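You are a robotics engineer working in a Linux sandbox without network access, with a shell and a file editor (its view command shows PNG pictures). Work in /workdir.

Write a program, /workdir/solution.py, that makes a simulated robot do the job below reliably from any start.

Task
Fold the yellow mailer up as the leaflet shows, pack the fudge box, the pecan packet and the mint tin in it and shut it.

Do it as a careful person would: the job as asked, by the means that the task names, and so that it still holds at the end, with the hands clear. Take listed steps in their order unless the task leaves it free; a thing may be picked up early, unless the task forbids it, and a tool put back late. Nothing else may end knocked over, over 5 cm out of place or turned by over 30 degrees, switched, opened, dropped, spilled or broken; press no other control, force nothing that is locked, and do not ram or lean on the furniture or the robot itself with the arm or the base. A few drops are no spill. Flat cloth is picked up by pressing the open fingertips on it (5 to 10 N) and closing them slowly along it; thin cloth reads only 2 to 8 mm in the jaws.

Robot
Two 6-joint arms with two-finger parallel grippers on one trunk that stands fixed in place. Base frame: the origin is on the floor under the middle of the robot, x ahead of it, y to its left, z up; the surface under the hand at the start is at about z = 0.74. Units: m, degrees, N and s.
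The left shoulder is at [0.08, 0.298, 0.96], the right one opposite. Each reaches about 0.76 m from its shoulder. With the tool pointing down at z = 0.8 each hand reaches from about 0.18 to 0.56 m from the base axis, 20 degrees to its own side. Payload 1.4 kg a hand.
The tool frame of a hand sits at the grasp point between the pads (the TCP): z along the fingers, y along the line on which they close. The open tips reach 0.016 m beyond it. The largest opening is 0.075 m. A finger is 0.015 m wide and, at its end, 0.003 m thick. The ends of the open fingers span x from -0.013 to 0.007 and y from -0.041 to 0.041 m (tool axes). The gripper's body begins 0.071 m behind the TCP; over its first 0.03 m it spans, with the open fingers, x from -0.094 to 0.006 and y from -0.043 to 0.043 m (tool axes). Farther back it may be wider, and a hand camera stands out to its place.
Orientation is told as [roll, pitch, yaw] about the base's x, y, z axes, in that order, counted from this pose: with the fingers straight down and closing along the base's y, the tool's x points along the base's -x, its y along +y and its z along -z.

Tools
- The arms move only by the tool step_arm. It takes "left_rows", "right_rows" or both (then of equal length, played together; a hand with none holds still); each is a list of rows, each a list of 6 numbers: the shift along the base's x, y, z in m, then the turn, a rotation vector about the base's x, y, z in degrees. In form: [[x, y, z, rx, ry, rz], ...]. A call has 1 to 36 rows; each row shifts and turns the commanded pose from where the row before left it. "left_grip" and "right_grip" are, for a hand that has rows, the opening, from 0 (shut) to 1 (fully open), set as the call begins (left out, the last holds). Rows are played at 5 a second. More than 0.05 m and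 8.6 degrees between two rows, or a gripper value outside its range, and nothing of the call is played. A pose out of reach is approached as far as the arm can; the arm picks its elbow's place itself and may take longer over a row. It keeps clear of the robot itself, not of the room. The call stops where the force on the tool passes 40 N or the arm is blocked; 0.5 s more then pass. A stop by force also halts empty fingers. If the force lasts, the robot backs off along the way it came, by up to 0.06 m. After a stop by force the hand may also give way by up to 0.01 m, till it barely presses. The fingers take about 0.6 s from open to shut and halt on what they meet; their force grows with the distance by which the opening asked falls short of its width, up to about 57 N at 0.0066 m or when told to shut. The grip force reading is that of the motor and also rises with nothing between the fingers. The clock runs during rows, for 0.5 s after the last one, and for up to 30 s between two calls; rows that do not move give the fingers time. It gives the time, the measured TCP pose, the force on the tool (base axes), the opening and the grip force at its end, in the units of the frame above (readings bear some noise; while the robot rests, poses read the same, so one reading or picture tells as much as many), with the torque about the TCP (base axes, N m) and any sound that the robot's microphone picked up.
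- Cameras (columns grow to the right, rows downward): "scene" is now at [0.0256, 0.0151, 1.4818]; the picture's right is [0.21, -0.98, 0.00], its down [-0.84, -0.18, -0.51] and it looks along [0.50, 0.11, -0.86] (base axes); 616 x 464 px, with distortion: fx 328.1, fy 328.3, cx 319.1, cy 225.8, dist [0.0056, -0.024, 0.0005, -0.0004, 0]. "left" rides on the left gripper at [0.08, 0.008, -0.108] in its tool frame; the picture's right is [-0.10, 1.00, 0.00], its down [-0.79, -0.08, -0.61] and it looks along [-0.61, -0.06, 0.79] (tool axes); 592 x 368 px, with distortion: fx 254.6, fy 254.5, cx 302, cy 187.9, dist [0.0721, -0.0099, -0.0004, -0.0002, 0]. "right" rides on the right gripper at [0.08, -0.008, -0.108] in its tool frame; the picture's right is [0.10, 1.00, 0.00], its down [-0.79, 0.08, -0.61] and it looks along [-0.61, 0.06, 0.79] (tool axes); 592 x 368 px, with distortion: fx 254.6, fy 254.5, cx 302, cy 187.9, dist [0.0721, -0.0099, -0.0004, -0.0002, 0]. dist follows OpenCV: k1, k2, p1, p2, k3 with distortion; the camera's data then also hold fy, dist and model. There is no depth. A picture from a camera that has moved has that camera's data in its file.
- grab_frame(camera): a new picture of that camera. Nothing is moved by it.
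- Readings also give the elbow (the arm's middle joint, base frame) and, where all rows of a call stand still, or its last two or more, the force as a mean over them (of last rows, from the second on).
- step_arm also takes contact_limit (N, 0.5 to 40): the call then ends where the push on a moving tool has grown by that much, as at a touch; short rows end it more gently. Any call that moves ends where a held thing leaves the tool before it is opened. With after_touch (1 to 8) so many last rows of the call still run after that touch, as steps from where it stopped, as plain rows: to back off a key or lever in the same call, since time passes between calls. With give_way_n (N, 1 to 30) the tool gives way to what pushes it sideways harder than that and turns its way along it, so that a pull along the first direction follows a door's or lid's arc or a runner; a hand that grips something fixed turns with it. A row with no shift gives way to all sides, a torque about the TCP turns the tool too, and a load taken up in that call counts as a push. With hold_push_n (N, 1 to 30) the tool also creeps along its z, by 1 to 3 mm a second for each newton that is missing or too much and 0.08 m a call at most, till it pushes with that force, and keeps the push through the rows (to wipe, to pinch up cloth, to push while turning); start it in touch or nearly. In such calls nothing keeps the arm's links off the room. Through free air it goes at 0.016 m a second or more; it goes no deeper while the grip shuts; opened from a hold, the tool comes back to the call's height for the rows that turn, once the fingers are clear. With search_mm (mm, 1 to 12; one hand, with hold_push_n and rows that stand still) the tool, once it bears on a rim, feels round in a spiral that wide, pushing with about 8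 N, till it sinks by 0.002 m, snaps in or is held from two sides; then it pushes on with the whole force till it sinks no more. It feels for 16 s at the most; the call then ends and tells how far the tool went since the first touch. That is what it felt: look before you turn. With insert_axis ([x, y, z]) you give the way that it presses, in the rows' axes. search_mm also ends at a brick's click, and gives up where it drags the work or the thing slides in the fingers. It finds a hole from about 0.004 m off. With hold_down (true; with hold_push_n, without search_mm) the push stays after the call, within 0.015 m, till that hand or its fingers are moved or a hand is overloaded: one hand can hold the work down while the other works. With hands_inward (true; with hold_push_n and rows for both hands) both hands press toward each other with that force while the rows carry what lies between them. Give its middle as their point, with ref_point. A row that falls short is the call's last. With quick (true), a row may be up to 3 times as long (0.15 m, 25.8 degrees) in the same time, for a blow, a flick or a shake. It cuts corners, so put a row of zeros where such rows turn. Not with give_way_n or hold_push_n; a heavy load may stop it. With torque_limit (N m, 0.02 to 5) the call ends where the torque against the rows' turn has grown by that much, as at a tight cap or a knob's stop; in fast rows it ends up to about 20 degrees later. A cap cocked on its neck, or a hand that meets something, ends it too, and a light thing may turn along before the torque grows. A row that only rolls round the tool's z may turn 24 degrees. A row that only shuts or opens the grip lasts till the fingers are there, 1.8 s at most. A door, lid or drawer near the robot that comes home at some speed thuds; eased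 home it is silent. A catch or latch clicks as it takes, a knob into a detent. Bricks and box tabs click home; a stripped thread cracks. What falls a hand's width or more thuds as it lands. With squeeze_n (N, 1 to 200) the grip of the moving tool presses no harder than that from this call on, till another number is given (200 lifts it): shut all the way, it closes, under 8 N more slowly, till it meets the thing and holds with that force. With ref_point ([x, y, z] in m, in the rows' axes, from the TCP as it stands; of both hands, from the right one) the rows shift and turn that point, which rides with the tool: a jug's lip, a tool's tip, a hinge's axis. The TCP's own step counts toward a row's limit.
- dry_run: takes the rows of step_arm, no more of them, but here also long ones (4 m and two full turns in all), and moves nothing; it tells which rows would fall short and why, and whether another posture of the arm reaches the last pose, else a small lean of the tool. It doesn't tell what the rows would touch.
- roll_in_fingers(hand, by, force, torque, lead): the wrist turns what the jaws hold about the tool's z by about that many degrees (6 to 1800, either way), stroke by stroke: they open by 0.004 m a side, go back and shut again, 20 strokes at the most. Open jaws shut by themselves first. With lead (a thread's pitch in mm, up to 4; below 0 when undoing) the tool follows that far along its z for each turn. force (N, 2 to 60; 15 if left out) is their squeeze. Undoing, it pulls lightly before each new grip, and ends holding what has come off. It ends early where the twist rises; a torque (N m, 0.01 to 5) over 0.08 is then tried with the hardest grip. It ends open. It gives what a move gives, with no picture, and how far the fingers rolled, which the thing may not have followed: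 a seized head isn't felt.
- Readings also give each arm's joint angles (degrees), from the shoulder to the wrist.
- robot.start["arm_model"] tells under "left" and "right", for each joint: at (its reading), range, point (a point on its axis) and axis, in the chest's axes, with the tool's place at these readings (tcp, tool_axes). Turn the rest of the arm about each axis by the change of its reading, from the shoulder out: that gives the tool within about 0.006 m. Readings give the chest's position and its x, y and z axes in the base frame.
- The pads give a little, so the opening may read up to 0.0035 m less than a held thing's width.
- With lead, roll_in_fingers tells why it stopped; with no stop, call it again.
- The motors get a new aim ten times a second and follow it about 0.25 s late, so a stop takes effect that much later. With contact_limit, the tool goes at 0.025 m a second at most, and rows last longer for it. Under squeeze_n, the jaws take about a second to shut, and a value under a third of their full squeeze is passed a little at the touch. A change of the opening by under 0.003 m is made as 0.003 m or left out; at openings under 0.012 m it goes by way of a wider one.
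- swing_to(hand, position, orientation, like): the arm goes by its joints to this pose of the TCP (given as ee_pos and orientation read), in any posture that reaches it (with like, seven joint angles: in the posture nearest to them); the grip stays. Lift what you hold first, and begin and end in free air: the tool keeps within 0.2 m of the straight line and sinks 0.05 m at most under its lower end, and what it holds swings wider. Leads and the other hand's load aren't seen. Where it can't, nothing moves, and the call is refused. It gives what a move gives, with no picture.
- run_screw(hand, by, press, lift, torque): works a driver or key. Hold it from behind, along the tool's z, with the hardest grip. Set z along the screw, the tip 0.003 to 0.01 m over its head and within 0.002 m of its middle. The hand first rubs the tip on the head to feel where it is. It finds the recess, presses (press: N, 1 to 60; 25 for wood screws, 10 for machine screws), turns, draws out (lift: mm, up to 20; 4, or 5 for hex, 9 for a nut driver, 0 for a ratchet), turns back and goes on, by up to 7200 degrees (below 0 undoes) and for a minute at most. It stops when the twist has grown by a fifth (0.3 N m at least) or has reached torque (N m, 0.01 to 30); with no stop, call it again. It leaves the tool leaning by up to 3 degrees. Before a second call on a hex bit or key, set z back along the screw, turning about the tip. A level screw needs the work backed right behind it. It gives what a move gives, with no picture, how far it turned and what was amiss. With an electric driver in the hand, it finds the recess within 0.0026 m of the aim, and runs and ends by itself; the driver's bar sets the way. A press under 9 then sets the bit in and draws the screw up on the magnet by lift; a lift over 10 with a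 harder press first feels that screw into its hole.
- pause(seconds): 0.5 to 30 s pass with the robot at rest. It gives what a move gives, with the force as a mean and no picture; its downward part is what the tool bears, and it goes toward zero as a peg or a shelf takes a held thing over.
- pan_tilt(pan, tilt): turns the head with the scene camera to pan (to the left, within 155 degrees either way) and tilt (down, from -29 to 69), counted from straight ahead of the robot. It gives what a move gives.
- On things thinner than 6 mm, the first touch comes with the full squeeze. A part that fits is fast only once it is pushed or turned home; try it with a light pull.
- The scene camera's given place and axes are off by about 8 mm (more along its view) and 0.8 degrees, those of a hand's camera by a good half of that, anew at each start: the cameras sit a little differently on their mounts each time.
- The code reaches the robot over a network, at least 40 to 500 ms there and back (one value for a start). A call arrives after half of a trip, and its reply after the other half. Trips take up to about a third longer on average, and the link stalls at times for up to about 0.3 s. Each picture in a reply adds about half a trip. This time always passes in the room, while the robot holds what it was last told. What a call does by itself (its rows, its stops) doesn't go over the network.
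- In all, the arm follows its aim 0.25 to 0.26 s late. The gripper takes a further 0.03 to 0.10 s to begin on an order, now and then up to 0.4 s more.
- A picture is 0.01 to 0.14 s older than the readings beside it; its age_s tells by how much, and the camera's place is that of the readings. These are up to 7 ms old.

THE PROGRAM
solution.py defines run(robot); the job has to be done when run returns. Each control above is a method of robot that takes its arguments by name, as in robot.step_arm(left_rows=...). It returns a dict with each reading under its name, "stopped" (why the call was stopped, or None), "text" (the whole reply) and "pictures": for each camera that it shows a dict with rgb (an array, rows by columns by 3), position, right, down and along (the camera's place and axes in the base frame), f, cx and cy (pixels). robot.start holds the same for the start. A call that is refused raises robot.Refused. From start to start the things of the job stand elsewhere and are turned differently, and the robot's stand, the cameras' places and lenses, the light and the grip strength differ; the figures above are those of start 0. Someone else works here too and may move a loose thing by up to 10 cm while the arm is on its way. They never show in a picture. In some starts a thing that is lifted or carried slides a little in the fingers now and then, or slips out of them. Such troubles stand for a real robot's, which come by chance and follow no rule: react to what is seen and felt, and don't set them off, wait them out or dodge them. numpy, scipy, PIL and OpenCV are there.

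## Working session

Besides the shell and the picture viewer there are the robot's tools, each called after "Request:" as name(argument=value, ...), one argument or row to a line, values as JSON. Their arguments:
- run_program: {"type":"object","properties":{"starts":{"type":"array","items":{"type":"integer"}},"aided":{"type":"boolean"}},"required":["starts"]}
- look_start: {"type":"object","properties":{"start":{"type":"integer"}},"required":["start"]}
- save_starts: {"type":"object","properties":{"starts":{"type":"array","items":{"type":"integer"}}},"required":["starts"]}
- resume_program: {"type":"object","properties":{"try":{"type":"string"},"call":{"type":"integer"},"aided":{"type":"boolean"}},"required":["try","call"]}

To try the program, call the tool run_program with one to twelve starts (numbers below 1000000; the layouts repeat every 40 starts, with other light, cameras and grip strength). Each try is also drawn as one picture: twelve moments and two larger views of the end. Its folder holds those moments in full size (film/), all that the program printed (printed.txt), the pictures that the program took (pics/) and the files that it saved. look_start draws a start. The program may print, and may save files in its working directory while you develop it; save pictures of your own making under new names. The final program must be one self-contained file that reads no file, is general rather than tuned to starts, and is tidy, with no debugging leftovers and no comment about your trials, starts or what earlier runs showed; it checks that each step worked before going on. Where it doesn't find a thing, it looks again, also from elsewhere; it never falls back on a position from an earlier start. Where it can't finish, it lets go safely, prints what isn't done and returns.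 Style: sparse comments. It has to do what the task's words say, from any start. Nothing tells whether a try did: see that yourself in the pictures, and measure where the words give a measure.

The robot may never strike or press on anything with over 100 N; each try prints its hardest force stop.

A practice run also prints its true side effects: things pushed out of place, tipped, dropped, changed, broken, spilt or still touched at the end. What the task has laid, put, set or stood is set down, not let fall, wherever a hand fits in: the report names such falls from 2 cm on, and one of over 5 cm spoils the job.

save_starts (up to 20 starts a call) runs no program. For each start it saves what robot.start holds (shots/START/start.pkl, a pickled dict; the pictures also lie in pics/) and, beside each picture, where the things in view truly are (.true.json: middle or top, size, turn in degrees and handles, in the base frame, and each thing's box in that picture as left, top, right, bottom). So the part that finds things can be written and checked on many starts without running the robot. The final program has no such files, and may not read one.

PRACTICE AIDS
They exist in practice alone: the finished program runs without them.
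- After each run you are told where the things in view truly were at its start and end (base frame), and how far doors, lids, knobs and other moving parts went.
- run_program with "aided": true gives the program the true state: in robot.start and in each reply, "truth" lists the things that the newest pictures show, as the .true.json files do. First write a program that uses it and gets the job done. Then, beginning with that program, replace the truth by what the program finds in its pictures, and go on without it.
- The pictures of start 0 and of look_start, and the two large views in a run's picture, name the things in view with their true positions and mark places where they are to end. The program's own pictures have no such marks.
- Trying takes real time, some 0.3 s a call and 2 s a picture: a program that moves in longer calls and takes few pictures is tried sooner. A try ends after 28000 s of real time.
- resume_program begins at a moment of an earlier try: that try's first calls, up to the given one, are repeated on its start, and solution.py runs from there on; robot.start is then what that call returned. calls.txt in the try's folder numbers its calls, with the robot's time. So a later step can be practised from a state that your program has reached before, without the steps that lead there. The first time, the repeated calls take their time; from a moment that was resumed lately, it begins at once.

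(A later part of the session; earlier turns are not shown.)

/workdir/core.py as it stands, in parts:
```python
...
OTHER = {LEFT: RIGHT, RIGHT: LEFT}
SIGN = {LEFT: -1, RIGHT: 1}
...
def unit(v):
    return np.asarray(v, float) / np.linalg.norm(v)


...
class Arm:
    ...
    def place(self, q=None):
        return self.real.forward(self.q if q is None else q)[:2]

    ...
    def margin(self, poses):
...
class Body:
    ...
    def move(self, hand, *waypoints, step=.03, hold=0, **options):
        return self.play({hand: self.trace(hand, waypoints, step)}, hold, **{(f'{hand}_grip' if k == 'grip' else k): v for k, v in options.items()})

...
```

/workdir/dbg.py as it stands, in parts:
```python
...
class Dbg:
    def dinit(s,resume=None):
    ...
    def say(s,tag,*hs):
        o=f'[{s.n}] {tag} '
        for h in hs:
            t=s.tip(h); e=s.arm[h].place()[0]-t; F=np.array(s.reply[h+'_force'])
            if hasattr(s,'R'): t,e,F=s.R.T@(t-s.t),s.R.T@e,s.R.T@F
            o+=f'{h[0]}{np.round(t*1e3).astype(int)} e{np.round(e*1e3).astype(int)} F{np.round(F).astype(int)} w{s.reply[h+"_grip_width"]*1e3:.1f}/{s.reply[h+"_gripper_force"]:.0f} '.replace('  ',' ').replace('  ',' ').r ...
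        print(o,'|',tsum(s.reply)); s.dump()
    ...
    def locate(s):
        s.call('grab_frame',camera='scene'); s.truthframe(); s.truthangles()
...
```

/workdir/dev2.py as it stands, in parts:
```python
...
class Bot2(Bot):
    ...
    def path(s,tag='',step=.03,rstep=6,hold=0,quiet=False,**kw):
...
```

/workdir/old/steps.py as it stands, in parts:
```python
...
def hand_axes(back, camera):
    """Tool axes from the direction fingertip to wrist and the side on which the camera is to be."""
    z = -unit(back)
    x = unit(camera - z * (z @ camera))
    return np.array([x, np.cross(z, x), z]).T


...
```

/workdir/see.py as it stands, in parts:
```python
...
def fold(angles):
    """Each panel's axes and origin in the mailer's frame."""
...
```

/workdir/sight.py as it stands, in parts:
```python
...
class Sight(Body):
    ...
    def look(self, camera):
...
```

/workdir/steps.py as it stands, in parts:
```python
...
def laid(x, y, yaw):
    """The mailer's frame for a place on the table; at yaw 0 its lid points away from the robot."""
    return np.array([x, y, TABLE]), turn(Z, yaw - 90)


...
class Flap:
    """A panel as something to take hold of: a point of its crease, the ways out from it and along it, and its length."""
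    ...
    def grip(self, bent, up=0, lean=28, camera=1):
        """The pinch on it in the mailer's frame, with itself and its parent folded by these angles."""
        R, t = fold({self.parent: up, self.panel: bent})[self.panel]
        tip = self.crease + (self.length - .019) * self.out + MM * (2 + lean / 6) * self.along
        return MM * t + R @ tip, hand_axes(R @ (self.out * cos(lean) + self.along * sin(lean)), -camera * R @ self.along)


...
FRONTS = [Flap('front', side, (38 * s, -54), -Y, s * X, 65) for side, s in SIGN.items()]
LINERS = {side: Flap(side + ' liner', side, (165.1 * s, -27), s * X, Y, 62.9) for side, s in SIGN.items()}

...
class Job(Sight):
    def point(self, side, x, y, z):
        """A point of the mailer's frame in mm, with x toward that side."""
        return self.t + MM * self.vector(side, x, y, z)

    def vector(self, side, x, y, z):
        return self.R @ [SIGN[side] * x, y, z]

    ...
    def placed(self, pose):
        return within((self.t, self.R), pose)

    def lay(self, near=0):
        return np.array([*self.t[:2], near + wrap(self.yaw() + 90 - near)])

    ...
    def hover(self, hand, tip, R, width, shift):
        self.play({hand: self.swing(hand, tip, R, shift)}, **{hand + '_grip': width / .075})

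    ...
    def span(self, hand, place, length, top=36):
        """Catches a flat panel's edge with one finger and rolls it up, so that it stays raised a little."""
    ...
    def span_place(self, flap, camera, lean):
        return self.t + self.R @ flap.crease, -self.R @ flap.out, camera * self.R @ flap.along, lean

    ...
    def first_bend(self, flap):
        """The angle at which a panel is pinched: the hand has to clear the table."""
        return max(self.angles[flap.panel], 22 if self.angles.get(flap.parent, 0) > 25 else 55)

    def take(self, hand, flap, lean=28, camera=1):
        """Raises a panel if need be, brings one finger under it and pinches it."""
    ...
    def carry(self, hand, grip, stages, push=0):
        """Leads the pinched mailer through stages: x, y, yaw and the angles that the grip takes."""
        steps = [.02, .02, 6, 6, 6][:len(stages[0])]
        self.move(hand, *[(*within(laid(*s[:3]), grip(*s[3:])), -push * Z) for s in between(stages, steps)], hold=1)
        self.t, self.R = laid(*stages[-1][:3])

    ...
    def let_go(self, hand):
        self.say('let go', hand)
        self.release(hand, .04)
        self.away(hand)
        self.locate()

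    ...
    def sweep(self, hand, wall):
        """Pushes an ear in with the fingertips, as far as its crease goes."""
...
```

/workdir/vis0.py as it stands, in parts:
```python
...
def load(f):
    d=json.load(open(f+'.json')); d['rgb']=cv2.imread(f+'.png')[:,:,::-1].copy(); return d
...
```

View /workdir/runs/042_start0/film.png

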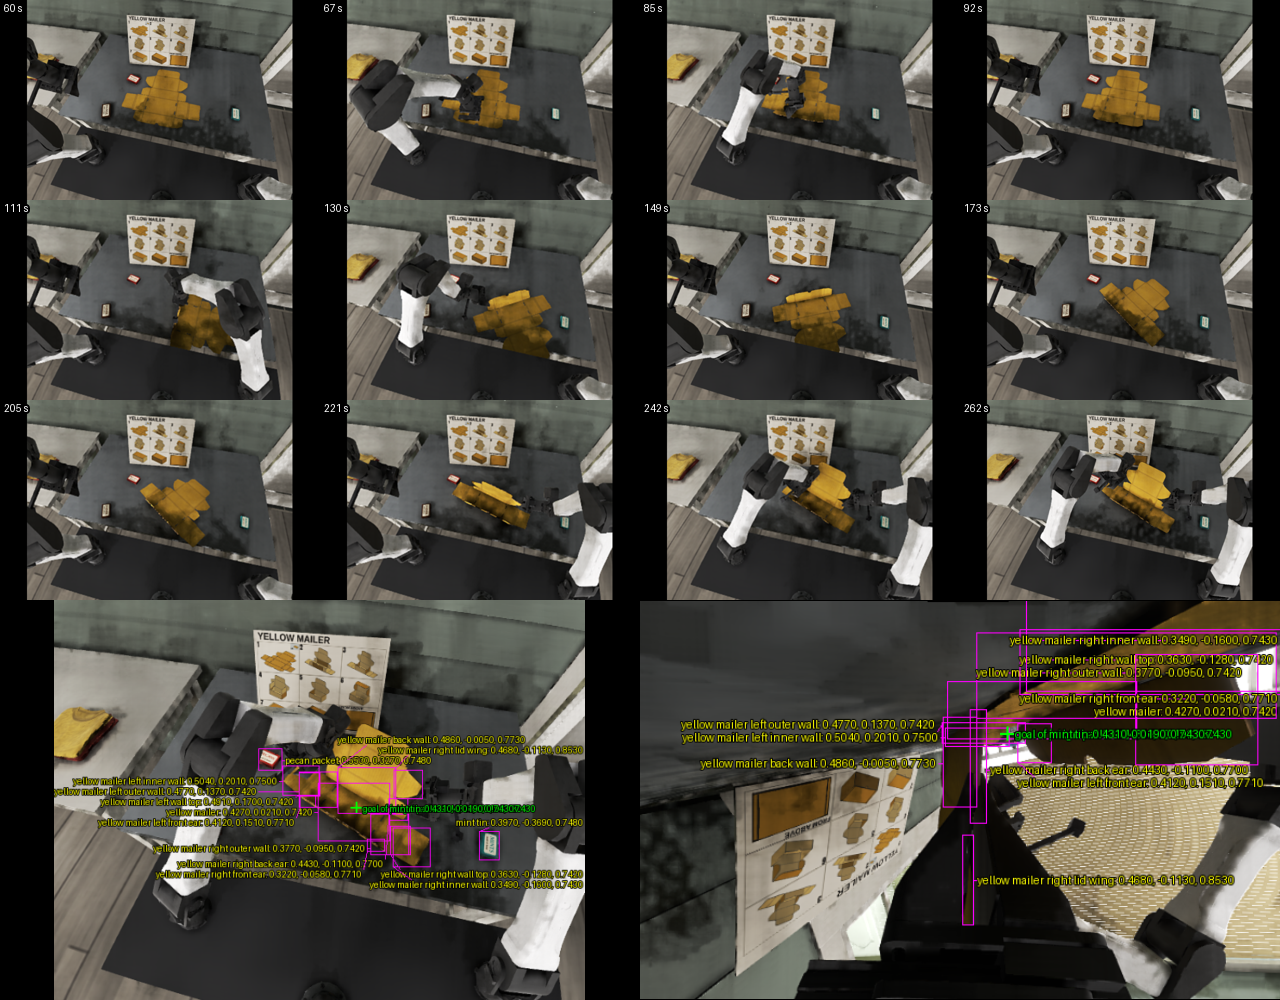

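```bash
cd /workdir; cat runs/042_start0/calls.txt | sed -n '1,200p' | cut -c1-90 | awk 'NR%4==0' | head -40; ls runs/042_start0/film; cat model.py
```

```text
4 6.5 s grab_frame
8 15.8 s grab_frame
12 27.1 s grab_frame
16 38.2 s step_arm
20 50.3 s step_arm
24 59.5 s step_arm
28 67.2 s step_arm
32 76.1 s step_arm
36 85.2 s step_arm
40 92.1 s grab_frame
44 111.3 s step_arm
48 118.5 s step_arm
52 128.3 s step_arm
56 142.9 s step_arm
60 148.8 s grab_frame
64 164.5 s step_arm
68 172.5 s step_arm
72 180.3 s step_arm
76 188.9 s step_arm
80 198.2 s step_arm
84 208.1 s step_arm
88 222.9 s step_arm
92 228.4 s grab_frame
96 237.5 s step_arm
100 246.6 s step_arm
104 255.1 s step_arm
108 261.4 s grab_frame
00_60s.png
01_67s.png
02_85s.png
03_92s.png
04_111s.png
05_130s.png
06_149s.png
07_173s.png
08_205s.png
09_221s.png
10_242s.png
11_262s.png
import numpy as np, cv2
from scipy.spatial.transform import Rotation as Rot
from kin import rod
HALF=.00135
def _sym(h): return h+[(-x,y) for x,y in h[::-1]]
def _panels():
    P={}
    def add(n,parent,pt,ax,poly,crease):
        P[n]=dict(parent=parent,pt=np.array([pt[0],pt[1],0])/1e3,ax=np.array(ax,float),poly=np.array(poly,float)/1e3)
    add('base',None,(0,0),(1,0,0),_sym([(93.4,-54),(93.4,54)]),0)
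    add('F','base',(0,-54),(-1,0,0),_sym([(4,-108.6),(9,-112.5),(11,-119),(90,-119),(90,-54)]),0)
    add('B','base',(0,54),(1,0,0),_sym([(90,54),(90,119)]),0)
    add('L','B',(0,119),(1,0,0),_sym([(82,119),(82,223.7)]),0)
    add('T','L',(0,223.7),(1,0,0),_sym([(77,223.7),(77,264),(74.6,273),(68,279.4),(59,281.8)]),0)
    for k,s in (('l',-1),('r',1)):
        m=lambda pts,t=1:[(s*x,t*y) for x,y in pts]
        ax=(0,-s,0)
        ear=[(90,57),(136,57),(138.3,60),(138.3,104),(116,117),(90,117.5)]
        add(k+'fe','F',(s*90,0),ax,m(ear,-1),0)
        add(k+'be','B',(s*90,0),ax,m(ear),0)
        add(k+'w','L',(s*82,0),ax,m([(82,121),(95,124),(110,134),(125,150),(137.7,168),(137.7,199),(82,216.5)]),0)
        add(k+'o','base',(s*93.4,0),ax,m([(93.4,-55.4),(158.3,-55.4),(158.3,55.4),(93.4,55.4)]),0)
        add(k+'t',k+'o',(s*158.3,0),ax,m([(158.3,-50),(165.1,-50),(165.1,50),(158.3,50)]),0)
        add(k+'i',k+'t',(s*165.1,0),ax,m([(165.1,-50),(228,-49.5),(228,49.5),(165.1,50)]),0)
    for p in P.values():
        if cv2.contourArea(p['poly'].astype(np.float32),True)<0: p['poly']=p['poly'][::-1]
    return P
PAN=_panels()
def frames(ang,R=np.eye(3),t=np.zeros(3)):
    F={}
    for n,p in PAN.items():
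        if p['parent'] is None: F[n]=(R,t); continue
        Rp,tp=F[p['parent']]; Rh=rod(p['ax'],np.radians(ang.get(n,0)))
        F[n]=(Rp@Rh,tp+Rp@(p['pt']-Rh@p['pt']))
    return F
def rz(d): return rod(np.array([0,0,1.]),np.radians(d))
def flat_mask(sc,pad=.3):
    n=int(2*pad*sc); m=np.zeros((n,n),np.uint8)
    for p in PAN.values(): cv2.fillPoly(m,[np.round((p['poly']+pad)*sc*16).astype(np.int32)],1,shift=4)
    return m
def outline(step=.004):
    m=flat_mask(4000); pts=[];nrm=[];nm=[]
    for n,p in PAN.items():
        V=p['poly']
        for a,b in zip(V,np.roll(V,-1,0)):
            L=np.linalg.norm(b-a); k=max(1,int(L/step)); d=(b-a)/L; o=np.array([d[1],-d[0]])
            for u in (np.arange(k)+.5)/k:
                x=a+(b-a)*u
                if all(not m[int((x[1]+o[1]*e+.3)*4000),int((x[0]+o[0]*e+.3)*4000)] for e in (.001,.003,.005)): pts.append(x);nrm.append(o);nm.append(n)
    return np.array(pts),np.array(nrm),np.array(nm)
def yellow(rgb):
    f=rgb.astype(np.float32); r,g,b=f[...,0],f[...,1],f[...,2]
    y=np.minimum(r,g*1.4)-b
    return y,y/(np.maximum(r,g)+12)
```

```bash
cd /workdir; cat >> steps.py <<'EOF'

    def square(self, hand, goal=(.39, 0, 0)):
        """Brings the held mailer to its place, however it sits in the fingers."""
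        for _ in range(4):
            self.locate()
            miss = goal - self.lay()
            self.say('square', hand)
            if np.linalg.norm(miss[:2]) < .012 and abs(miss[2]) < 4:
                return
            tip, R = self.arm[hand].place()
            held = self.R.T @ (tip - self.t), self.R.T @ R
            self.carry(hand, lambda: held, [self.lay(), np.array(goal, float)])

    def press(self, hand, force):
        self.move(hand, (None, None, -force * Z), hold=1)

    def liner_point(self, total, radius, gap=0):
        """A point on the liner's outer face, in mm across and up, with the side rolled by that angle."""
        wall = min(90, .66 * total)
        R, t = fold({'right wall': wall, 'right rim': (total - wall) / 2, 'right liner': (total - wall) / 2})['right liner']
        return (t + R @ [165.1 + radius, 0, -HALF - gap])[::2]

    def roll(self, hand):
        """Gets under a side's raised edge, stands the side up, rolls its liner over and squeezes it home."""
        def pose(x, z, out, lean=15):
            back = unit([np.tan(np.radians(out)), -np.tan(np.radians(lean)), 1])
            return self.point(hand, x, -25, z), hand_axes(self.vector(hand, *back), self.vector(hand, 0, -1, 0))
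        tip, R = pose(240, 4, 45)
        self.hover(hand, tip, R, 0, .06 * Z)
        self.move(hand, (tip + .012 * Z, R), (tip, R, -2 * Z), step=.015, hold=1)
        self.move(hand, (*pose(210, 4, 45), -2 * Z), step=.008)
        self.say('under', hand)
        self.move(hand, *[(*pose(*self.liner_point(total, 38, 1), np.interp(total, [0, 60, 130], [45, 40, 5])), 0 * Z) for total in range(20, 61, 10)], step=.015)
        self.say('60', hand)
        self.move(hand, *[pose(*self.liner_point(total, 38, 1), np.interp(total, [0, 60, 130], [45, 40, 5])) for total in range(70, 121, 10)], step=.015)
        self.say('120', hand)
EOF
cat > solution.py <<'EOF'
import sys; sys.path.insert(0,'/workdir')
from dbg import *
from steps import *
class B(Dbg,Job):
    pass
def run(robot):
    b=B(robot); b.dinit(('042',89)); h='right'
    k=OTHER[h]
    b.square(h); b.press(h,6); b.locate(); b.say('held',h)
    b.span(k,b.span_place(LINERS[k],-1,8),LINERS[k].length); b.locate()
    b.sweep(k,'back'); b.locate(); b.say('')
    b.sweep(k,'front'); b.locate(); b.say('')
    b.roll(k)
EOF
python3 fake.py | cut -c1-150
```

```text
[90] square r[119 70 41] e[1 -7 -6] F[-1 -2 2] w2.0/57  | M[0.424, 0.01, 0.742] y-106 t0 F=70 B=77 rfe=-1 lbe=-1 rbe=-14 rt=1 rw=1 
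[92] held r[131 56 6] e[-12 7 29] F[0 0 0] w74.9/0  | M[0.424, 0.01, 0.742] y-106 t0 F=70 B=77 rfe=-1 lbe=-1 rbe=-14 rt=1 rw=1 
[96] caught l[-211 -49 -23] e[18 22 23] F[-1 0 -1] w50.9/5  | M[0.424, 0.01, 0.742] y-106 t0 F=70 B=77 rfe=-1 lbe=-1 rbe=-14 rt=1 rw=1 
[97] rolled l[-167 -31 -17] e[-13 4 34] F[-1 0 -1] w50.9/5  | M[0.424, 0.01, 0.742] y-106 t0 F=70 B=77 rfe=-1 lbe=-1 rbe=-14 rt=1 rw=1 
[100] caught l[-206 -44 -16] e[13 17 16] F[-1 0 -1] w50.9/5  | M[0.424, 0.01, 0.742] y-106 t0 F=70 B=77 rfe=-1 lbe=-1 rbe=-14 rt=1 rw=1 
[101] rolled l[-167 -31 -17] e[-13 4 34] F[-1 0 -1] w50.9/5  | M[0.424, 0.01, 0.742] y-106 t0 F=70 B=77 rfe=-1 lbe=-1 rbe=-14 rt=1 rw=1 
[103] spanned l[-217 -31 64] e[6 3 -6] F[-1 0 -1] w75.0/5  | M[0.424, 0.01, 0.742] y-106 t0 F=70 B=77 rfe=-1 lbe=-1 rbe=-14 rt=1 rw=1 
[106] behind l[-121 72 6] e[-3 5 6] F[-1 0 -1] w0.0/5  | M[0.424, 0.01, 0.742] y-106 t0 F=70 B=77 rfe=-1 lbe=-1 rbe=-14 rt=1 rw=1 
[107] 90 l[-93 26 29] e[-1 -1 -3] F[-1 0 -1] w0.0/5  | M[0.424, 0.01, 0.742] y-106 t0 F=70 B=77 rfe=-1 lbe=-1 rbe=-14 rt=1 rw=1 
[108] swept l[-62 38 16] e[0 0 6] F[-1 0 -1] w0.0/5  | M[0.424, 0.01, 0.742] y-106 t0 F=70 B=77 rfe=-1 lbe=-1 rbe=-14 rt=1 rw=1 
[109] out l[-160 23 101] e[0 -5 -11] F[-1 0 -1] w0.0/5  | M[0.424, 0.01, 0.742] y-106 t0 F=70 B=77 rfe=-1 lbe=-1 rbe=-14 rt=1 rw=1 
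[110]   | M[0.424, 0.01, 0.742] y-106 t0 F=70 B=77 rfe=-1 lbe=-1 rbe=-14 rt=1 rw=1 
[112] behind l[-125 -85 3] e[1 7 8] F[-1 0 -1] w0.0/5  | M[0.424, 0.01, 0.742] y-106 t0 F=70 B=77 rfe=-1 lbe=-1 rbe=-14 rt=1 rw=1 
[113] 90 l[-91 -28 25] e[-3 1 2] F[-1 0 -1] w0.0/5  | M[0.424, 0.01, 0.742] y-106 t0 F=70 B=77 rfe=-1 lbe=-1 rbe=-14 rt=1 rw=1 
[114] swept l[-60 -40 28] e[-3 0 -5] F[-1 0 -1] w0.0/5  | M[0.424, 0.01, 0.742] y-106 t0 F=70 B=77 rfe=-1 lbe=-1 rbe=-14 rt=1 rw=1 
[115] out l[-163 -13 97] e[3 -5 -7] F[-1 0 -1] w0.0/5  | M[0.424, 0.01, 0.742] y-106 t0 F=70 B=77 rfe=-1 lbe=-1 rbe=-14 rt=1 rw=1 
[116]   | M[0.424, 0.01, 0.742] y-106 t0 F=70 B=77 rfe=-1 lbe=-1 rbe=-14 rt=1 rw=1 
[119] under l[-213 -27 0] e[3 2 4] F[-1 0 -1] w0.0/5  | M[0.424, 0.01, 0.742] y-106 t0 F=70 B=77 rfe=-1 lbe=-1 rbe=-14 rt=1 rw=1 
[120] 60 l[-169 -26 83] e[0 1 -4] F[-1 0 -1] w0.0/5  | M[0.424, 0.01, 0.742] y-106 t0 F=70 B=77 rfe=-1 lbe=-1 rbe=-14 rt=1 rw=1 
[121] 120 l[-87 -25 102] e[0 0 3] F[-1 0 -1] w0.0/5  | M[0.424, 0.01, 0.742] y-106 t0 F=70 B=77 rfe=-1 lbe=-1 rbe=-14 rt=1 rw=1 
ok t 55.1
```

Request:
resume_program(
  try="042_start0",
  call=89,
  aided=true,
)

```text
start 0: the program crashed; ended at 289 s after 35 calls; force stops 0; side effects: care box right back ear is still touched; care box right dust is still touched; picture: runs/043_start0/film.png
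truly, at the start (base frame, m): yellow mailer middle [0.4, 0.108, 0.741], turned -89.0 degrees; fudge box middle [0.301, 0.407, 0.749], turned -158.0 degrees; yellow mailer inside top [0.404, 0.108, 0.743], turned -89.0 degrees; pecan packet middle [0.553, 0.327, 0.748], turned -106.0 degrees; mint tin middle [0.438, -0.321, 0.748], turned 178.0 degrees; yellow mailer right front ear middle [0.317, -0.007, 0.741], turned to -0.0 degrees (shut 90.0, open 0.0); yellow mailer left front ear middle [0.313, 0.22, 0.741], turned to -0.0 degrees (shut 90.0, open 0.0); yellow mailer right outer wall middle [0.402, -0.018, 0.741], turned to -0.0 degrees (shut 90.0, open 0.0); yellow mailer front wall middle [0.314, 0.106, 0.741], turned to 0.0 degrees (shut 90.0, open 0.0); yellow mailer right wall top middle [0.403, -0.054, 0.741], turned to 0.0 degrees (shut 90.0, open 0.0); yellow mailer left wall top middle [0.398, 0.27, 0.741], turned to 0.0 degrees (shut 90.0, open 0.0); yellow mailer right inner wall middle [0.403, -0.089, 0.741], turned to 0.0 degrees (shut 90.0, open 0.0); yellow mailer left inner wall middle [0.397, 0.305, 0.741], turned to 0.0 degrees (shut 90.0, open 0.0); yellow mailer left outer wall middle [0.398, 0.234, 0.741], turned to -0.0 degrees (shut 90.0, open 0.0); yellow mailer left back ear middle [0.483, 0.223, 0.741], turned to 0.0 degrees (shut 90.0, open 0.0); yellow mailer right back ear middle [0.487, -0.004, 0.741], turned to 0.0 degrees (shut 90.0, open 0.0)
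truly, at the end (base frame, m): yellow mailer middle [0.413, -0.016, 0.742], turned -112.0 degrees; fudge box middle [0.301, 0.407, 0.749], turned -158.0 degrees; yellow mailer inside top [0.417, -0.018, 0.743], turned -112.0 degrees; pecan packet middle [0.553, 0.327, 0.748], turned -106.0 degrees; mint tin middle [0.397, -0.369, 0.748], turned 173.0 degrees; yellow mailer right back ear middle [0.444, -0.142, 0.77], turned to -49.6 degrees (shut 90.0, open 0.0); yellow mailer right lid wing middle [0.431, -0.138, 0.859], turned to 5.6 degrees (shut 90.0, open 0.0); yellow mailer left inner wall middle [0.487, 0.167, 0.744], turned to 5.4 degrees (shut 90.0, open 0.0); yellow mailer right outer wall middle [0.366, -0.133, 0.742], turned to 0.6 degrees (shut 90.0, open 0.0); yellow mailer right wall top middle [0.352, -0.166, 0.742], turned to 1.0 degrees (shut 90.0, open 0.0); yellow mailer left wall top middle [0.474, 0.134, 0.742], turned to -1.5 degrees (shut 90.0, open 0.0); yellow mailer back wall middle [0.466, -0.038, 0.774], turned to 83.8 degrees (shut 90.0, open 0.0); yellow mailer right inner wall middle [0.339, -0.199, 0.743], turned to 0.2 degrees (shut 90.0, open 0.0); yellow mailer left front ear middle [0.395, 0.114, 0.771], turned to -1.0 degrees (shut 90.0, open 0.0); yellow mailer lid middle [0.473, -0.04, 0.858], turned to 2.1 degrees (shut 90.0, open 0.0); yellow mailer left outer wall middle [0.46, 0.101, 0.742], turned to 0.1 degrees (shut 90.0, open 0.0)
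truly, parts that move: yellow mailer right front ear turns from 90 (shut) to 0 (open) degrees: -0 at the start, -11.5 to 20.2 on the way, -1.3 at the end; yellow mailer left front ear turns from 90 (shut) to 0 (open) degrees: -0 at the start, -5.3 to -0 on the way, -1 at the end; yellow mailer right outer wall turns from 90 (shut) to 0 (open) degrees: -0 at the start, -0 to 2.6 on the way, 0.6 at the end; yellow mailer front wall turns from 90 (shut) to 0 (open) degrees: 0 at the start, 0 to 140.3 on the way, 70.3 at the end; yellow mailer right wall top turns from 90 (shut) to 0 (open) degrees: 0 at the start, -0.1 to 5.3 on the way, 1 at the end; yellow mailer left wall top turns from 90 (shut) to 0 (open) degrees: 0 at the start, -3.2 to 0.1 on the way, -1.5 at the end; yellow mailer right inner wall turns from 90 (shut) to 0 (open) degrees: 0 at the start, -0.1 to 0.2 on the way, 0.2 at the end; yellow mailer left inner wall turns from 90 (shut) to 0 (open) degrees: 0 at the start, 0 to 5.4 on the way, 5.4 at the end
1.1/6  | M[0.412, -0.012, 0.741] y-109 t0 B=86 lfe=-1 lbe=-1 rbe=-46 lt=-3 li=3 rt=1 rw=3 
  <112> the left forearm leant on something, up to 17 N
[112] rolled l[-183 -2 20] e[4 -25 -3] F[-3 -3 7] w49.9/0  | M[0.413, -0.016, 0.741] y-111 t0 B=85 lfe=-1 lbe=-1 rbe=-48 lt=-3 li=3 rt=1 rw=7 
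  <113> the left forearm leant on something, up to 19 N
  <114> the left forearm leant on something, up to 8 N
[115] caught l[-195 -2 5] e[2 -25 -5] F[-1 2 14] w51.1/4  | M[0.413, -0.014, 0.741] y-110 t0 B=85 lfe=-1 rbe=-48 lt=-3 li=3 rt=1 rw=3 
  <116> the left forearm leant on something, up to 14 N
[116] rolled l[-185 -1 21] e[6 -26 -3] F[-3 -3 8] w49.9/0  | M[0.413, -0.016, 0.741] y-111 t0 B=85 lfe=-1 rbe=-49 lt=-3 li=3 rt=1 rw=10 
  <117> the left forearm leant on something, up to 16 N
  <118> the left forearm leant on something, up to 7 N
[119] caught l[-196 0 5] e[3 -27 -5] F[-1 2 12] w52.6/2  | M[0.413, -0.015, 0.741] y-111 t0 B=84 lfe=-1 rbe=-48 lt=-3 li=3 rt=1 rw=3 
  <120> the left forearm leant on something, up to 14 N
[120] rolled l[-184 4 22] e[4 -31 -4] F[-5 -3 5] w51.9/0  | M[0.413, -0.016, 0.741] y-112 t0 B=84 lfe=-1 rbe=-50 lt=-3 li=3 rt=1 rw=14 
  <121> the left forearm leant on something, up to 15 N
  <122> the left forearm leant on something, up to 5 N
[123] spanned l[-237 13 69] e[4 -7 -4] F[0 0 0] w74.9/0  | M[0.413, -0.016, 0.742] y-112 t0 B=84 lfe=-1 rbe=-50 lt=-2 li=5 rt=1 L=2 rw=6 
Traceback (most recent call last):
  File "solution.py", line 11, in run
    b.sweep(k,'back'); b.locate(); b.say('')
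    ~~~~~~~^^^^^^^^^^
  File "/workdir/steps.py", line 288, in sweep
    self.hover(hand, tip, R, 0, self.vector(hand, .045, 0, .07))
    ~~~~~~~~~~^^^^^^^^^^^^^^^^^^^^^^^^^^^^^^^^^^^^^^^^^^^^^^^^^^
  File "/workdir/steps.py", line 73, in hover
    self.play({hand: self.swing(hand, tip, R, shift)}, **{hand + '_grip': width / .075})
                     ~~~~~~~~~~^^^^^^^^^^^^^^^^^^^^^
  File "/workdir/core.py", line 202, in swing
    goal = arm.real.nearly(tip + shift, R, arm.posture(tip, R))
                                           ~~~~~~~~~~~^^^^^^^^
  File "/workdir/core.py", line 136, in posture
    raise OutOfReach(f'the {self.name} hand cannot reach {np.round(tip, 3)}')
core.OutOfReach: the left hand cannot reach [0.538 0.084 0.755]
```

```bash
cd /workdir; head -22 runs/043_start0/printed.txt | cut -c1-200
```

```text
[90] square r[125 71 41] e[2 -6 -6] F[0 -2 2] w2.0/57  | M[0.423, 0.01, 0.742] y-106 t0 F=70 B=76 rfe=-1 lbe=-1 rbe=-15 rt=1 rw=1 
[92] square r[121 74 44] e[8 -10 -9] F[0 -2 2] w2.0/57  | M[0.41, 0.002, 0.743] y-104 t1 F=70 B=78 rfe=-1 lbe=-1 rbe=-25 rt=1 rw=1 
[94] square r[121 70 46] e[12 -8 -11] F[1 3 3] w2.0/57  | M[0.41, 0.004, 0.744] y-103 t1 F=70 B=84 rfe=-1 lbe=-1 rbe=-29 rt=1 rw=1 
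[96] square r[120 69 51] e[19 -7 -16] F[-1 2 3] w2.0/57  | M[0.409, 0.005, 0.745] y-103 t2 F=70 B=90 rfe=-1 lbe=-1 rbe=-35 rt=1 rw=1 
[99] held r[121 72 45] e[22 -14 -10] F[-1 0 3] w2.0/57  | M[0.412, 0.002, 0.742] y-102 t1 F=70 B=92 rfe=-1 lbe=-1 rbe=-38 rt=1 rw=1 
[103] caught l[-196 -30 4] e[2 3 -4] F[0 0 17] w69.0/5  | M[0.412, 0.001, 0.742] y-101 t0 B=92 lfe=-1 lbe=-1 rbe=-38 rt=1 rw=1 
  <104> the left forearm leant on something, up to 17 N
[104] rolled l[-178 -13 19] e[-8 -14 3] F[2 -2 8] w52.6/0  | M[0.412, -0.012, 0.742] y-107 t0 B=88 lfe=-1 lbe=-1 rbe=-44 lt=-1 li=5 rt=1 rw=1 
  <105> the left forearm leant on something, up to 17 N
  <106> the left forearm leant on something, up to 10 N
[107] caught l[-193 -12 4] e[0 -15 -4] F[-1 1 13] w54.6/7  | M[0.412, -0.011, 0.741] y-107 t0 B=87 lfe=-1 lbe=-1 rbe=-44 lt=-3 li=3 rt=1 rw=2 
  <108> the left forearm leant on something, up to 16 N
[108] rolled l[-180 -6 20] e[-1 -21 -1] F[0 -3 9] w49.9/0  | M[0.412, -0.015, 0.742] y-109 t0 B=86 lfe=-1 lbe=-1 rbe=-47 lt=-3 li=3 rt=1 rw=4 
  <109> the left forearm leant on something, up to 17 N
  <110> the left forearm leant on something, up to 10 N
[111] caught l[-194 -6 5] e[1 -21 -5] F[-1 1 13] w51.1/6  | M[0.412, -0.012, 0.741] y-109 t0 B=86 lfe=-1 lbe=-1 rbe=-46 lt=-3 li=3 rt=1 rw=3 
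  <112> the left forearm leant on something, up to 17 N
[112] rolled l[-183 -2 20] e[4 -25 -3] F[-3 -3 7] w49.9/0  | M[0.413, -0.016, 0.741] y-111 t0 B=85 lfe=-1 lbe=-1 rbe=-48 lt=-3 li=3 rt=1 rw=7 
  <113> the left forearm leant on something, up to 19 N
  <114> the left forearm leant on something, up to 8 N
[115] caught l[-195 -2 5] e[2 -25 -5] F[-1 2 14] w51.1/4  | M[0.413, -0.014, 0.741] y-110 t0 B=85 lfe=-1 rbe=-48 lt=-3 li=3 rt=1 rw=3 
  <116> the left forearm leant on something, up to 14 N
```

View /workdir/runs/043_start0/film.png

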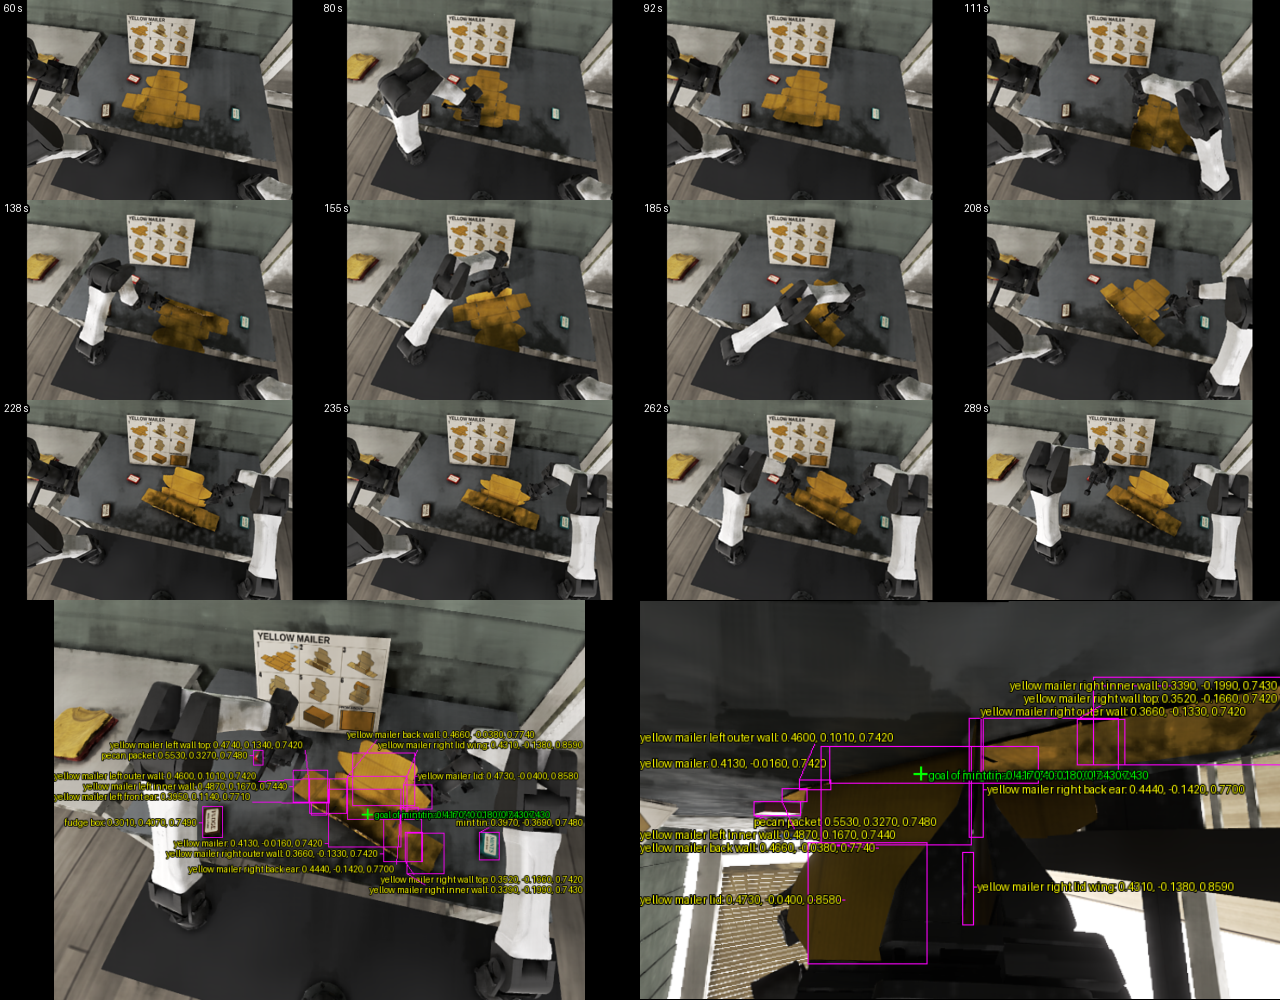

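```bash
cd /workdir; cat > tmp/h1.py <<'EOF'
import sys; sys.path.insert(0,'/workdir')
from steps import *
import pickle
class R: start=pickle.load(open('/workdir/shots/0/start.pkl','rb'))
b=Job(R)
for x in (.37,.39,.41):
  for yaw in (-20,0,20):
    b.t,b.R=laid(x,0,yaw); o=''
    for lean in (15,28,40):
        for cam in (1,-1):
            f=Flap('front','right',(58,-54),-Y,X,65)
            o+=f' l{lean}c{cam}: '+'/'.join('%.0f'%b.arm['right'].margin([b.placed(f.grip(a,0,lean,cam))]) for a in (70,90))
    print(x,yaw,o)
print(np.round(f.grip(90,0,28,1)[1],2))
EOF
python3 tmp/h1.py
```

```text
0.37 -20  l15c1: -1/-1 l15c-1: 7/35 l28c1: -1/-1 l28c-1: 3/32 l40c1: -1/-1 l40c-1: 1/24
0.37 0  l15c1: -1/-1 l15c-1: 20/42 l28c1: -1/2 l28c-1: 22/42 l40c1: 4/5 l40c-1: 16/40
0.37 20  l15c1: 23/24 l15c-1: 36/46 l28c1: 31/30 l28c-1: 33/40 l40c1: 38/37 l40c-1: 33/33
0.39 -20  l15c1: -1/-1 l15c-1: 15/43 l28c1: -1/-1 l28c-1: 11/40 l40c1: -1/-1 l40c-1: 9/31
0.39 0  l15c1: -1/-1 l15c-1: 28/50 l28c1: 1/3 l28c-1: 28/50 l40c1: 5/6 l40c-1: 23/45
0.39 20  l15c1: 24/25 l15c-1: 41/44 l28c1: 32/31 l28c-1: 37/38 l40c1: 39/38 l40c-1: 32/32
0.41 -20  l15c1: -1/-1 l15c-1: 23/51 l28c1: -1/-1 l28c-1: 19/48 l40c1: -1/-1 l40c-1: 17/38
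0.41 0  l15c1: -1/0 l15c-1: 36/55 l28c1: 3/5 l28c-1: 35/58 l40c1: 7/8 l40c-1: 28/50
0.41 20  l15c1: 26/26 l15c-1: 44/42 l28c1: 33/32 l28c-1: 38/36 l40c1: 40/39 l40c-1: 30/30
[[-0.88  0.   -0.47]
 [-0.    1.    0.  ]
 [ 0.47  0.   -0.88]]
```

```bash
cd /workdir; python3 - <<'EOF'
import re
s=open('steps.py').read()
i=s.index('    def square('); j=s.index('    def press(')
s=s[:i]+'''    def hold_front(self, hand, goal=(.40, 0, 0)):
        """Takes the front wall, brings the mailer to its place and holds it down with that wall upright."""
        flap = HOLDS[hand]
        self.take(hand, flap, 28, -1)
        self.carry(hand, lambda bent: flap.grip(bent, 0, 28, -1), [(*self.lay(), self.first_bend(flap)), (*self.lay(), 88), (*goal, 88)])
        self.press(hand, 6)
        self.locate()
        self.say('held', hand)

'''+s[j:]
s=s.replace("LINERS = {","HOLDS = {side: Flap('front', side, (56 * s, -54), -Y, s * X, 65) for side, s in SIGN.items()}\nLINERS = {")
open('steps.py','w').write(s)
EOF
cat > solution.py <<'EOF'
import sys; sys.path.insert(0,'/workdir')
from dbg import *
from steps import *
class B(Dbg,Job):
    pass
def run(robot):
    b=B(robot); b.dinit(('042',89)); h='right'
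    k=OTHER[h]
    b.let_go(h)
    b.hold_front(h)
    b.span(k,b.span_place(LINERS[k],-1,8),LINERS[k].length); b.locate()
    b.sweep(k,'back'); b.locate(); b.say('')
    b.sweep(k,'front'); b.locate(); b.say('')
    b.roll(k)
EOF
python3 fake.py | tail -1
```

```text
ok t 69.89999999999999
```

Request:
resume_program(
  try="042_start0",
  call=89,
  aided=true,
)

```text
start 0: the program ran to its end; ended at 313 s after 44 calls; force stops 0; side effects: care box front is still touched; care box left inner is still touched; picture: runs/044_start0/film.png
truly, at the start (base frame, m): yellow mailer middle [0.4, 0.108, 0.741], turned -89.0 degrees; fudge box middle [0.301, 0.407, 0.749], turned -158.0 degrees; yellow mailer inside top [0.404, 0.108, 0.743], turned -89.0 degrees; pecan packet middle [0.553, 0.327, 0.748], turned -106.0 degrees; mint tin middle [0.438, -0.321, 0.748], turned 178.0 degrees; yellow mailer right front ear middle [0.317, -0.007, 0.741], turned to -0.0 degrees (shut 90.0, open 0.0); yellow mailer left front ear middle [0.313, 0.22, 0.741], turned to -0.0 degrees (shut 90.0, open 0.0); yellow mailer right outer wall middle [0.402, -0.018, 0.741], turned to -0.0 degrees (shut 90.0, open 0.0); yellow mailer front wall middle [0.314, 0.106, 0.741], turned to 0.0 degrees (shut 90.0, open 0.0); yellow mailer right wall top middle [0.403, -0.054, 0.741], turned to 0.0 degrees (shut 90.0, open 0.0); yellow mailer left wall top middle [0.398, 0.27, 0.741], turned to 0.0 degrees (shut 90.0, open 0.0); yellow mailer right inner wall middle [0.403, -0.089, 0.741], turned to 0.0 degrees (shut 90.0, open 0.0); yellow mailer left inner wall middle [0.397, 0.305, 0.741], turned to 0.0 degrees (shut 90.0, open 0.0); yellow mailer left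 outer wall middle [0.398, 0.234, 0.741], turned to -0.0 degrees (shut 90.0, open 0.0); yellow mailer left back ear middle [0.483, 0.223, 0.741], turned to 0.0 degrees (shut 90.0, open 0.0); yellow mailer right back ear middle [0.487, -0.004, 0.741], turned to 0.0 degrees (shut 90.0, open 0.0)
truly, at the end (base frame, m): yellow mailer middle [0.393, -0.017, 0.741], turned -91.0 degrees; fudge box middle [0.301, 0.407, 0.749], turned -158.0 degrees; yellow mailer inside top [0.397, -0.017, 0.743], turned -91.0 degrees; pecan packet middle [0.553, 0.327, 0.748], turned -106.0 degrees; mint tin middle [0.397, -0.369, 0.748], turned 173.0 degrees; yellow mailer left inner wall middle [0.396, 0.067, 0.839], turned to 31.7 degrees (shut 90.0, open 0.0); yellow mailer right front ear middle [0.335, -0.13, 0.773], turned to -1.2 degrees (shut 90.0, open 0.0); yellow mailer left wall top middle [0.396, 0.085, 0.809], turned to 9.8 degrees (shut 90.0, open 0.0); yellow mailer front wall middle [0.338, -0.016, 0.774], turned to 87.6 degrees (shut 90.0, open 0.0); yellow mailer left front ear middle [0.364, 0.074, 0.774], turned to 88.5 degrees (shut 90.0, open 0.0); yellow mailer left outer wall middle [0.396, 0.081, 0.774], turned to 81.9 degrees (shut 90.0, open 0.0); yellow mailer right outer wall middle [0.39, -0.143, 0.742], turned to 0.3 degrees (shut 90.0, open 0.0); yellow mailer left back ear middle [0.446, 0.074, 0.78], turned to 84.7 degrees (shut 90.0, open 0.0); yellow mailer right wall top middle [0.389, -0.179, 0.742], turned to 0.9 degrees (shut 90.0, open 0.0); yellow mailer right back ear middle [0.462, -0.133, 0.767], turned to -3.0 degrees (shut 90.0, open 0.0); yellow mailer left lid wing middle [0.512, 0.086, 0.841], turned to 1.0 degrees (shut 90.0, open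 0.0)
truly, parts that move: yellow mailer right front ear turns from 90 (shut) to 0 (open) degrees: -0 at the start, -1.3 to -0 on the way, -1.2 at the end; yellow mailer left front ear turns from 90 (shut) to 0 (open) degrees: -0 at the start, -1.1 to 154.4 on the way, 88.5 at the end; yellow mailer right outer wall turns from 90 (shut) to 0 (open) degrees: -0 at the start, -0 to 0.7 on the way, 0.3 at the end; yellow mailer front wall turns from 90 (shut) to 0 (open) degrees: 0 at the start, 0 to 87.6 on the way, 87.6 at the end; yellow mailer right wall top turns from 90 (shut) to 0 (open) degrees: 0 at the start, 0 to 1.1 on the way, 0.9 at the end; yellow mailer left wall top turns from 90 (shut) to 0 (open) degrees: 0 at the start, -2.8 to 11.3 on the way, 9.8 at the end; yellow mailer right inner wall turns from 90 (shut) to 0 (open) degrees: 0 at the start, 0 to 0.2 on the way, 0.2 at the end; yellow mailer left inner wall turns from 90 (shut) to 0 (open) degrees: 0 at the start, -0.4 to 39.5 on the way, 31.7 at the end
F[-1 -1 13] w49.5/0  | M[0.395, -0.012, 0.742] y-91 t0 F=87 B=64 lfe=-1 rfe=-1 lbe=-1 rbe=-3 rt=1 
[108] caught l[-201 -33 4] e[7 6 -4] F[-3 -1 13] w60.1/8  | M[0.395, -0.012, 0.742] y-91 t0 F=87 B=64 lfe=-1 rfe=-1 lbe=-1 rbe=-3 rt=1 
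[109] rolled l[-189 -33 28] e[6 6 -7] F[-3 -1 16] w60.1/7  | M[0.395, -0.012, 0.742] y-91 t0 F=87 B=64 lfe=-1 rfe=-1 lbe=-1 rbe=-3 li=38 rt=1 
[112] caught l[-200 -36 4] e[6 9 -4] F[-3 -1 13] w61.2/11  | M[0.395, -0.012, 0.742] y-91 t0 F=87 B=64 lfe=-1 rfe=-1 lbe=-1 rbe=-3 lt=-3 li=7 rt=1 
[113] rolled l[-189 -36 27] e[5 9 -6] F[-2 -1 15] w61.2/12  | M[0.395, -0.012, 0.742] y-91 t0 F=87 B=64 lfe=-1 rfe=-1 lbe=-1 rbe=-3 li=40 rt=1 
[115] spanned l[-226 -36 90] e[1 2 0] F[0 0 0] w74.9/0  | M[0.395, -0.012, 0.742] y-91 t0 F=87 B=64 lfe=-1 rfe=-1 rbe=-3 lt=-1 li=14 rt=1 
[118] behind l[-124 75 7] e[0 4 0] F[0 0 0] w0.0/0  | M[0.395, -0.012, 0.742] y-91 t0 F=87 B=64 lfe=-1 rfe=-1 lbe=1 lt=-1 li=14 lw=1 
[119] 90 l[-97 24 25] e[3 7 6] F[-2 2 0] w0.0/0  | M[0.393, -0.012, 0.742] y-90 t0 F=87 B=68 lfe=-1 rfe=-1 lbe=91 lt=-1 li=14 lw=1 
[120] swept l[-65 37 24] e[2 6 0] F[-2 -1 1] w0.0/0  | M[0.393, -0.012, 0.741] y-90 t0 F=87 B=58 lfe=-1 rfe=-1 lbe=143 lt=-1 lw=1 
[121] out l[-162 22 89] e[2 -4 1] F[0 -1 0] w0.0/0  | M[0.393, -0.012, 0.741] y-90 t0 F=87 lfe=-1 rfe=-1 lbe=73 rbe=-3 lt=-1 li=14 lw=1 
[122]   | M[0.393, -0.012, 0.741] y-90 t0 F=87 lfe=-1 rfe=-1 lbe=73 rbe=-3 lt=-1 li=14 lw=1 
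[124] behind l[-125 -82 15] e[1 7 1] F[0 1 1] w0.0/0  | M[0.393, -0.012, 0.741] y-90 t0 F=87 B=58 lfe=-1 rfe=-1 lbe=73 rbe=-3 lt=-1 li=14 
[125] 90 l[-96 -24 19] e[2 3 0] F[-2 -2 1] w0.0/0  | M[0.394, -0.014, 0.741] y-91 t0 F=87 B=58 lfe=89 rfe=-1 lbe=73 rbe=-3 lt=-1 li=14 
[126] swept l[-62 -33 18] e[0 -2 0] F[0 2 -1] w0.0/0  | M[0.394, -0.014, 0.741] y-91 t0 F=87 B=58 lfe=154 rfe=-1 lbe=73 rbe=-3 lt=-1 li=14 
[127] out l[-159 -16 89] e[-1 -2 1] F[1 0 -1] w0.0/0  | M[0.394, -0.014, 0.741] y-91 t0 F=87 lfe=79 rfe=-1 lbe=73 rbe=-3 lt=-1 li=14 lw=1 
[128]   | M[0.394, -0.014, 0.741] y-91 t0 F=87 lfe=79 rfe=-1 lbe=73 rbe=-3 lt=-1 li=14 lw=1 
[131] under l[-224 -28 4] e[14 3 0] F[-8 -1 7] w0.0/0  | M[0.394, -0.014, 0.741] y-91 t0 F=87 B=58 lfe=79 rfe=-1 rbe=-3 li=14 
[132] 60 l[-173 -26 77] e[4 1 2] F[-2 0 -1] w0.0/0  | M[0.393, -0.017, 0.741] y-91 t0 F=88 B=58 lfe=79 rfe=-1 lbe=73 rbe=-3 lo=26 lt=11 li=34 
[133] 120 l[-80 -24 111] e[-8 -1 -5] F[-1 -1 1] w0.0/0  | M[0.393, -0.017, 0.741] y-91 t0 F=88 lfe=88 rfe=-1 lbe=85 rbe=-3 lo=82 lt=10 li=33 lw=1
```

```bash
cd /workdir; cat >> steps.py <<'EOF'

    def side_pose(self, hand, x, z, out=0, lean=15):
        back = unit([np.tan(np.radians(out)), -np.tan(np.radians(lean)), 1])
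        return self.point(hand, x, -25, z), hand_axes(self.vector(hand, *back), self.vector(hand, 0, -1, 0))

    def lock(self, hand):
        pose = lambda *args: self.side_pose(hand, *args)
        self.move(hand, pose(88, 104), grip=.07 / .075, step=.01, hold=2, squeeze_n=200)
        self.say('open', hand)
        self.move(hand, pose(82, 70), step=.01)
        self.say('level', hand)
        self.move(hand, pose(82, 38), step=.01, hold=1)
        self.say('down', hand)
        for width, x in ((52, 77), (36, 82), (22, 87), (0, 90)):
            self.move(hand, pose(x, 38), grip=width / 75, step=.003, hold=2)
            self.say(f'w{width}', hand)
EOF
cat > solution.py <<'EOF'
import sys; sys.path.insert(0,'/workdir')
from dbg import *
from steps import *
class B(Dbg,Job):
    pass
def run(robot):
    b=B(robot); b.dinit(('044',133)); h='right'
    k=OTHER[h]
    b.lock(k); b.locate(); b.say('',k); b.look(k); b.look(h)
    b.move(k,(None,),grip=.5,hold=4); b.say('opened',k)
    b.move(k,b.side_pose(k,90,120)); b.locate(); b.say('up',k)
EOF
python3 fake.py | tail -1
```

```text
ok t 11.7
```

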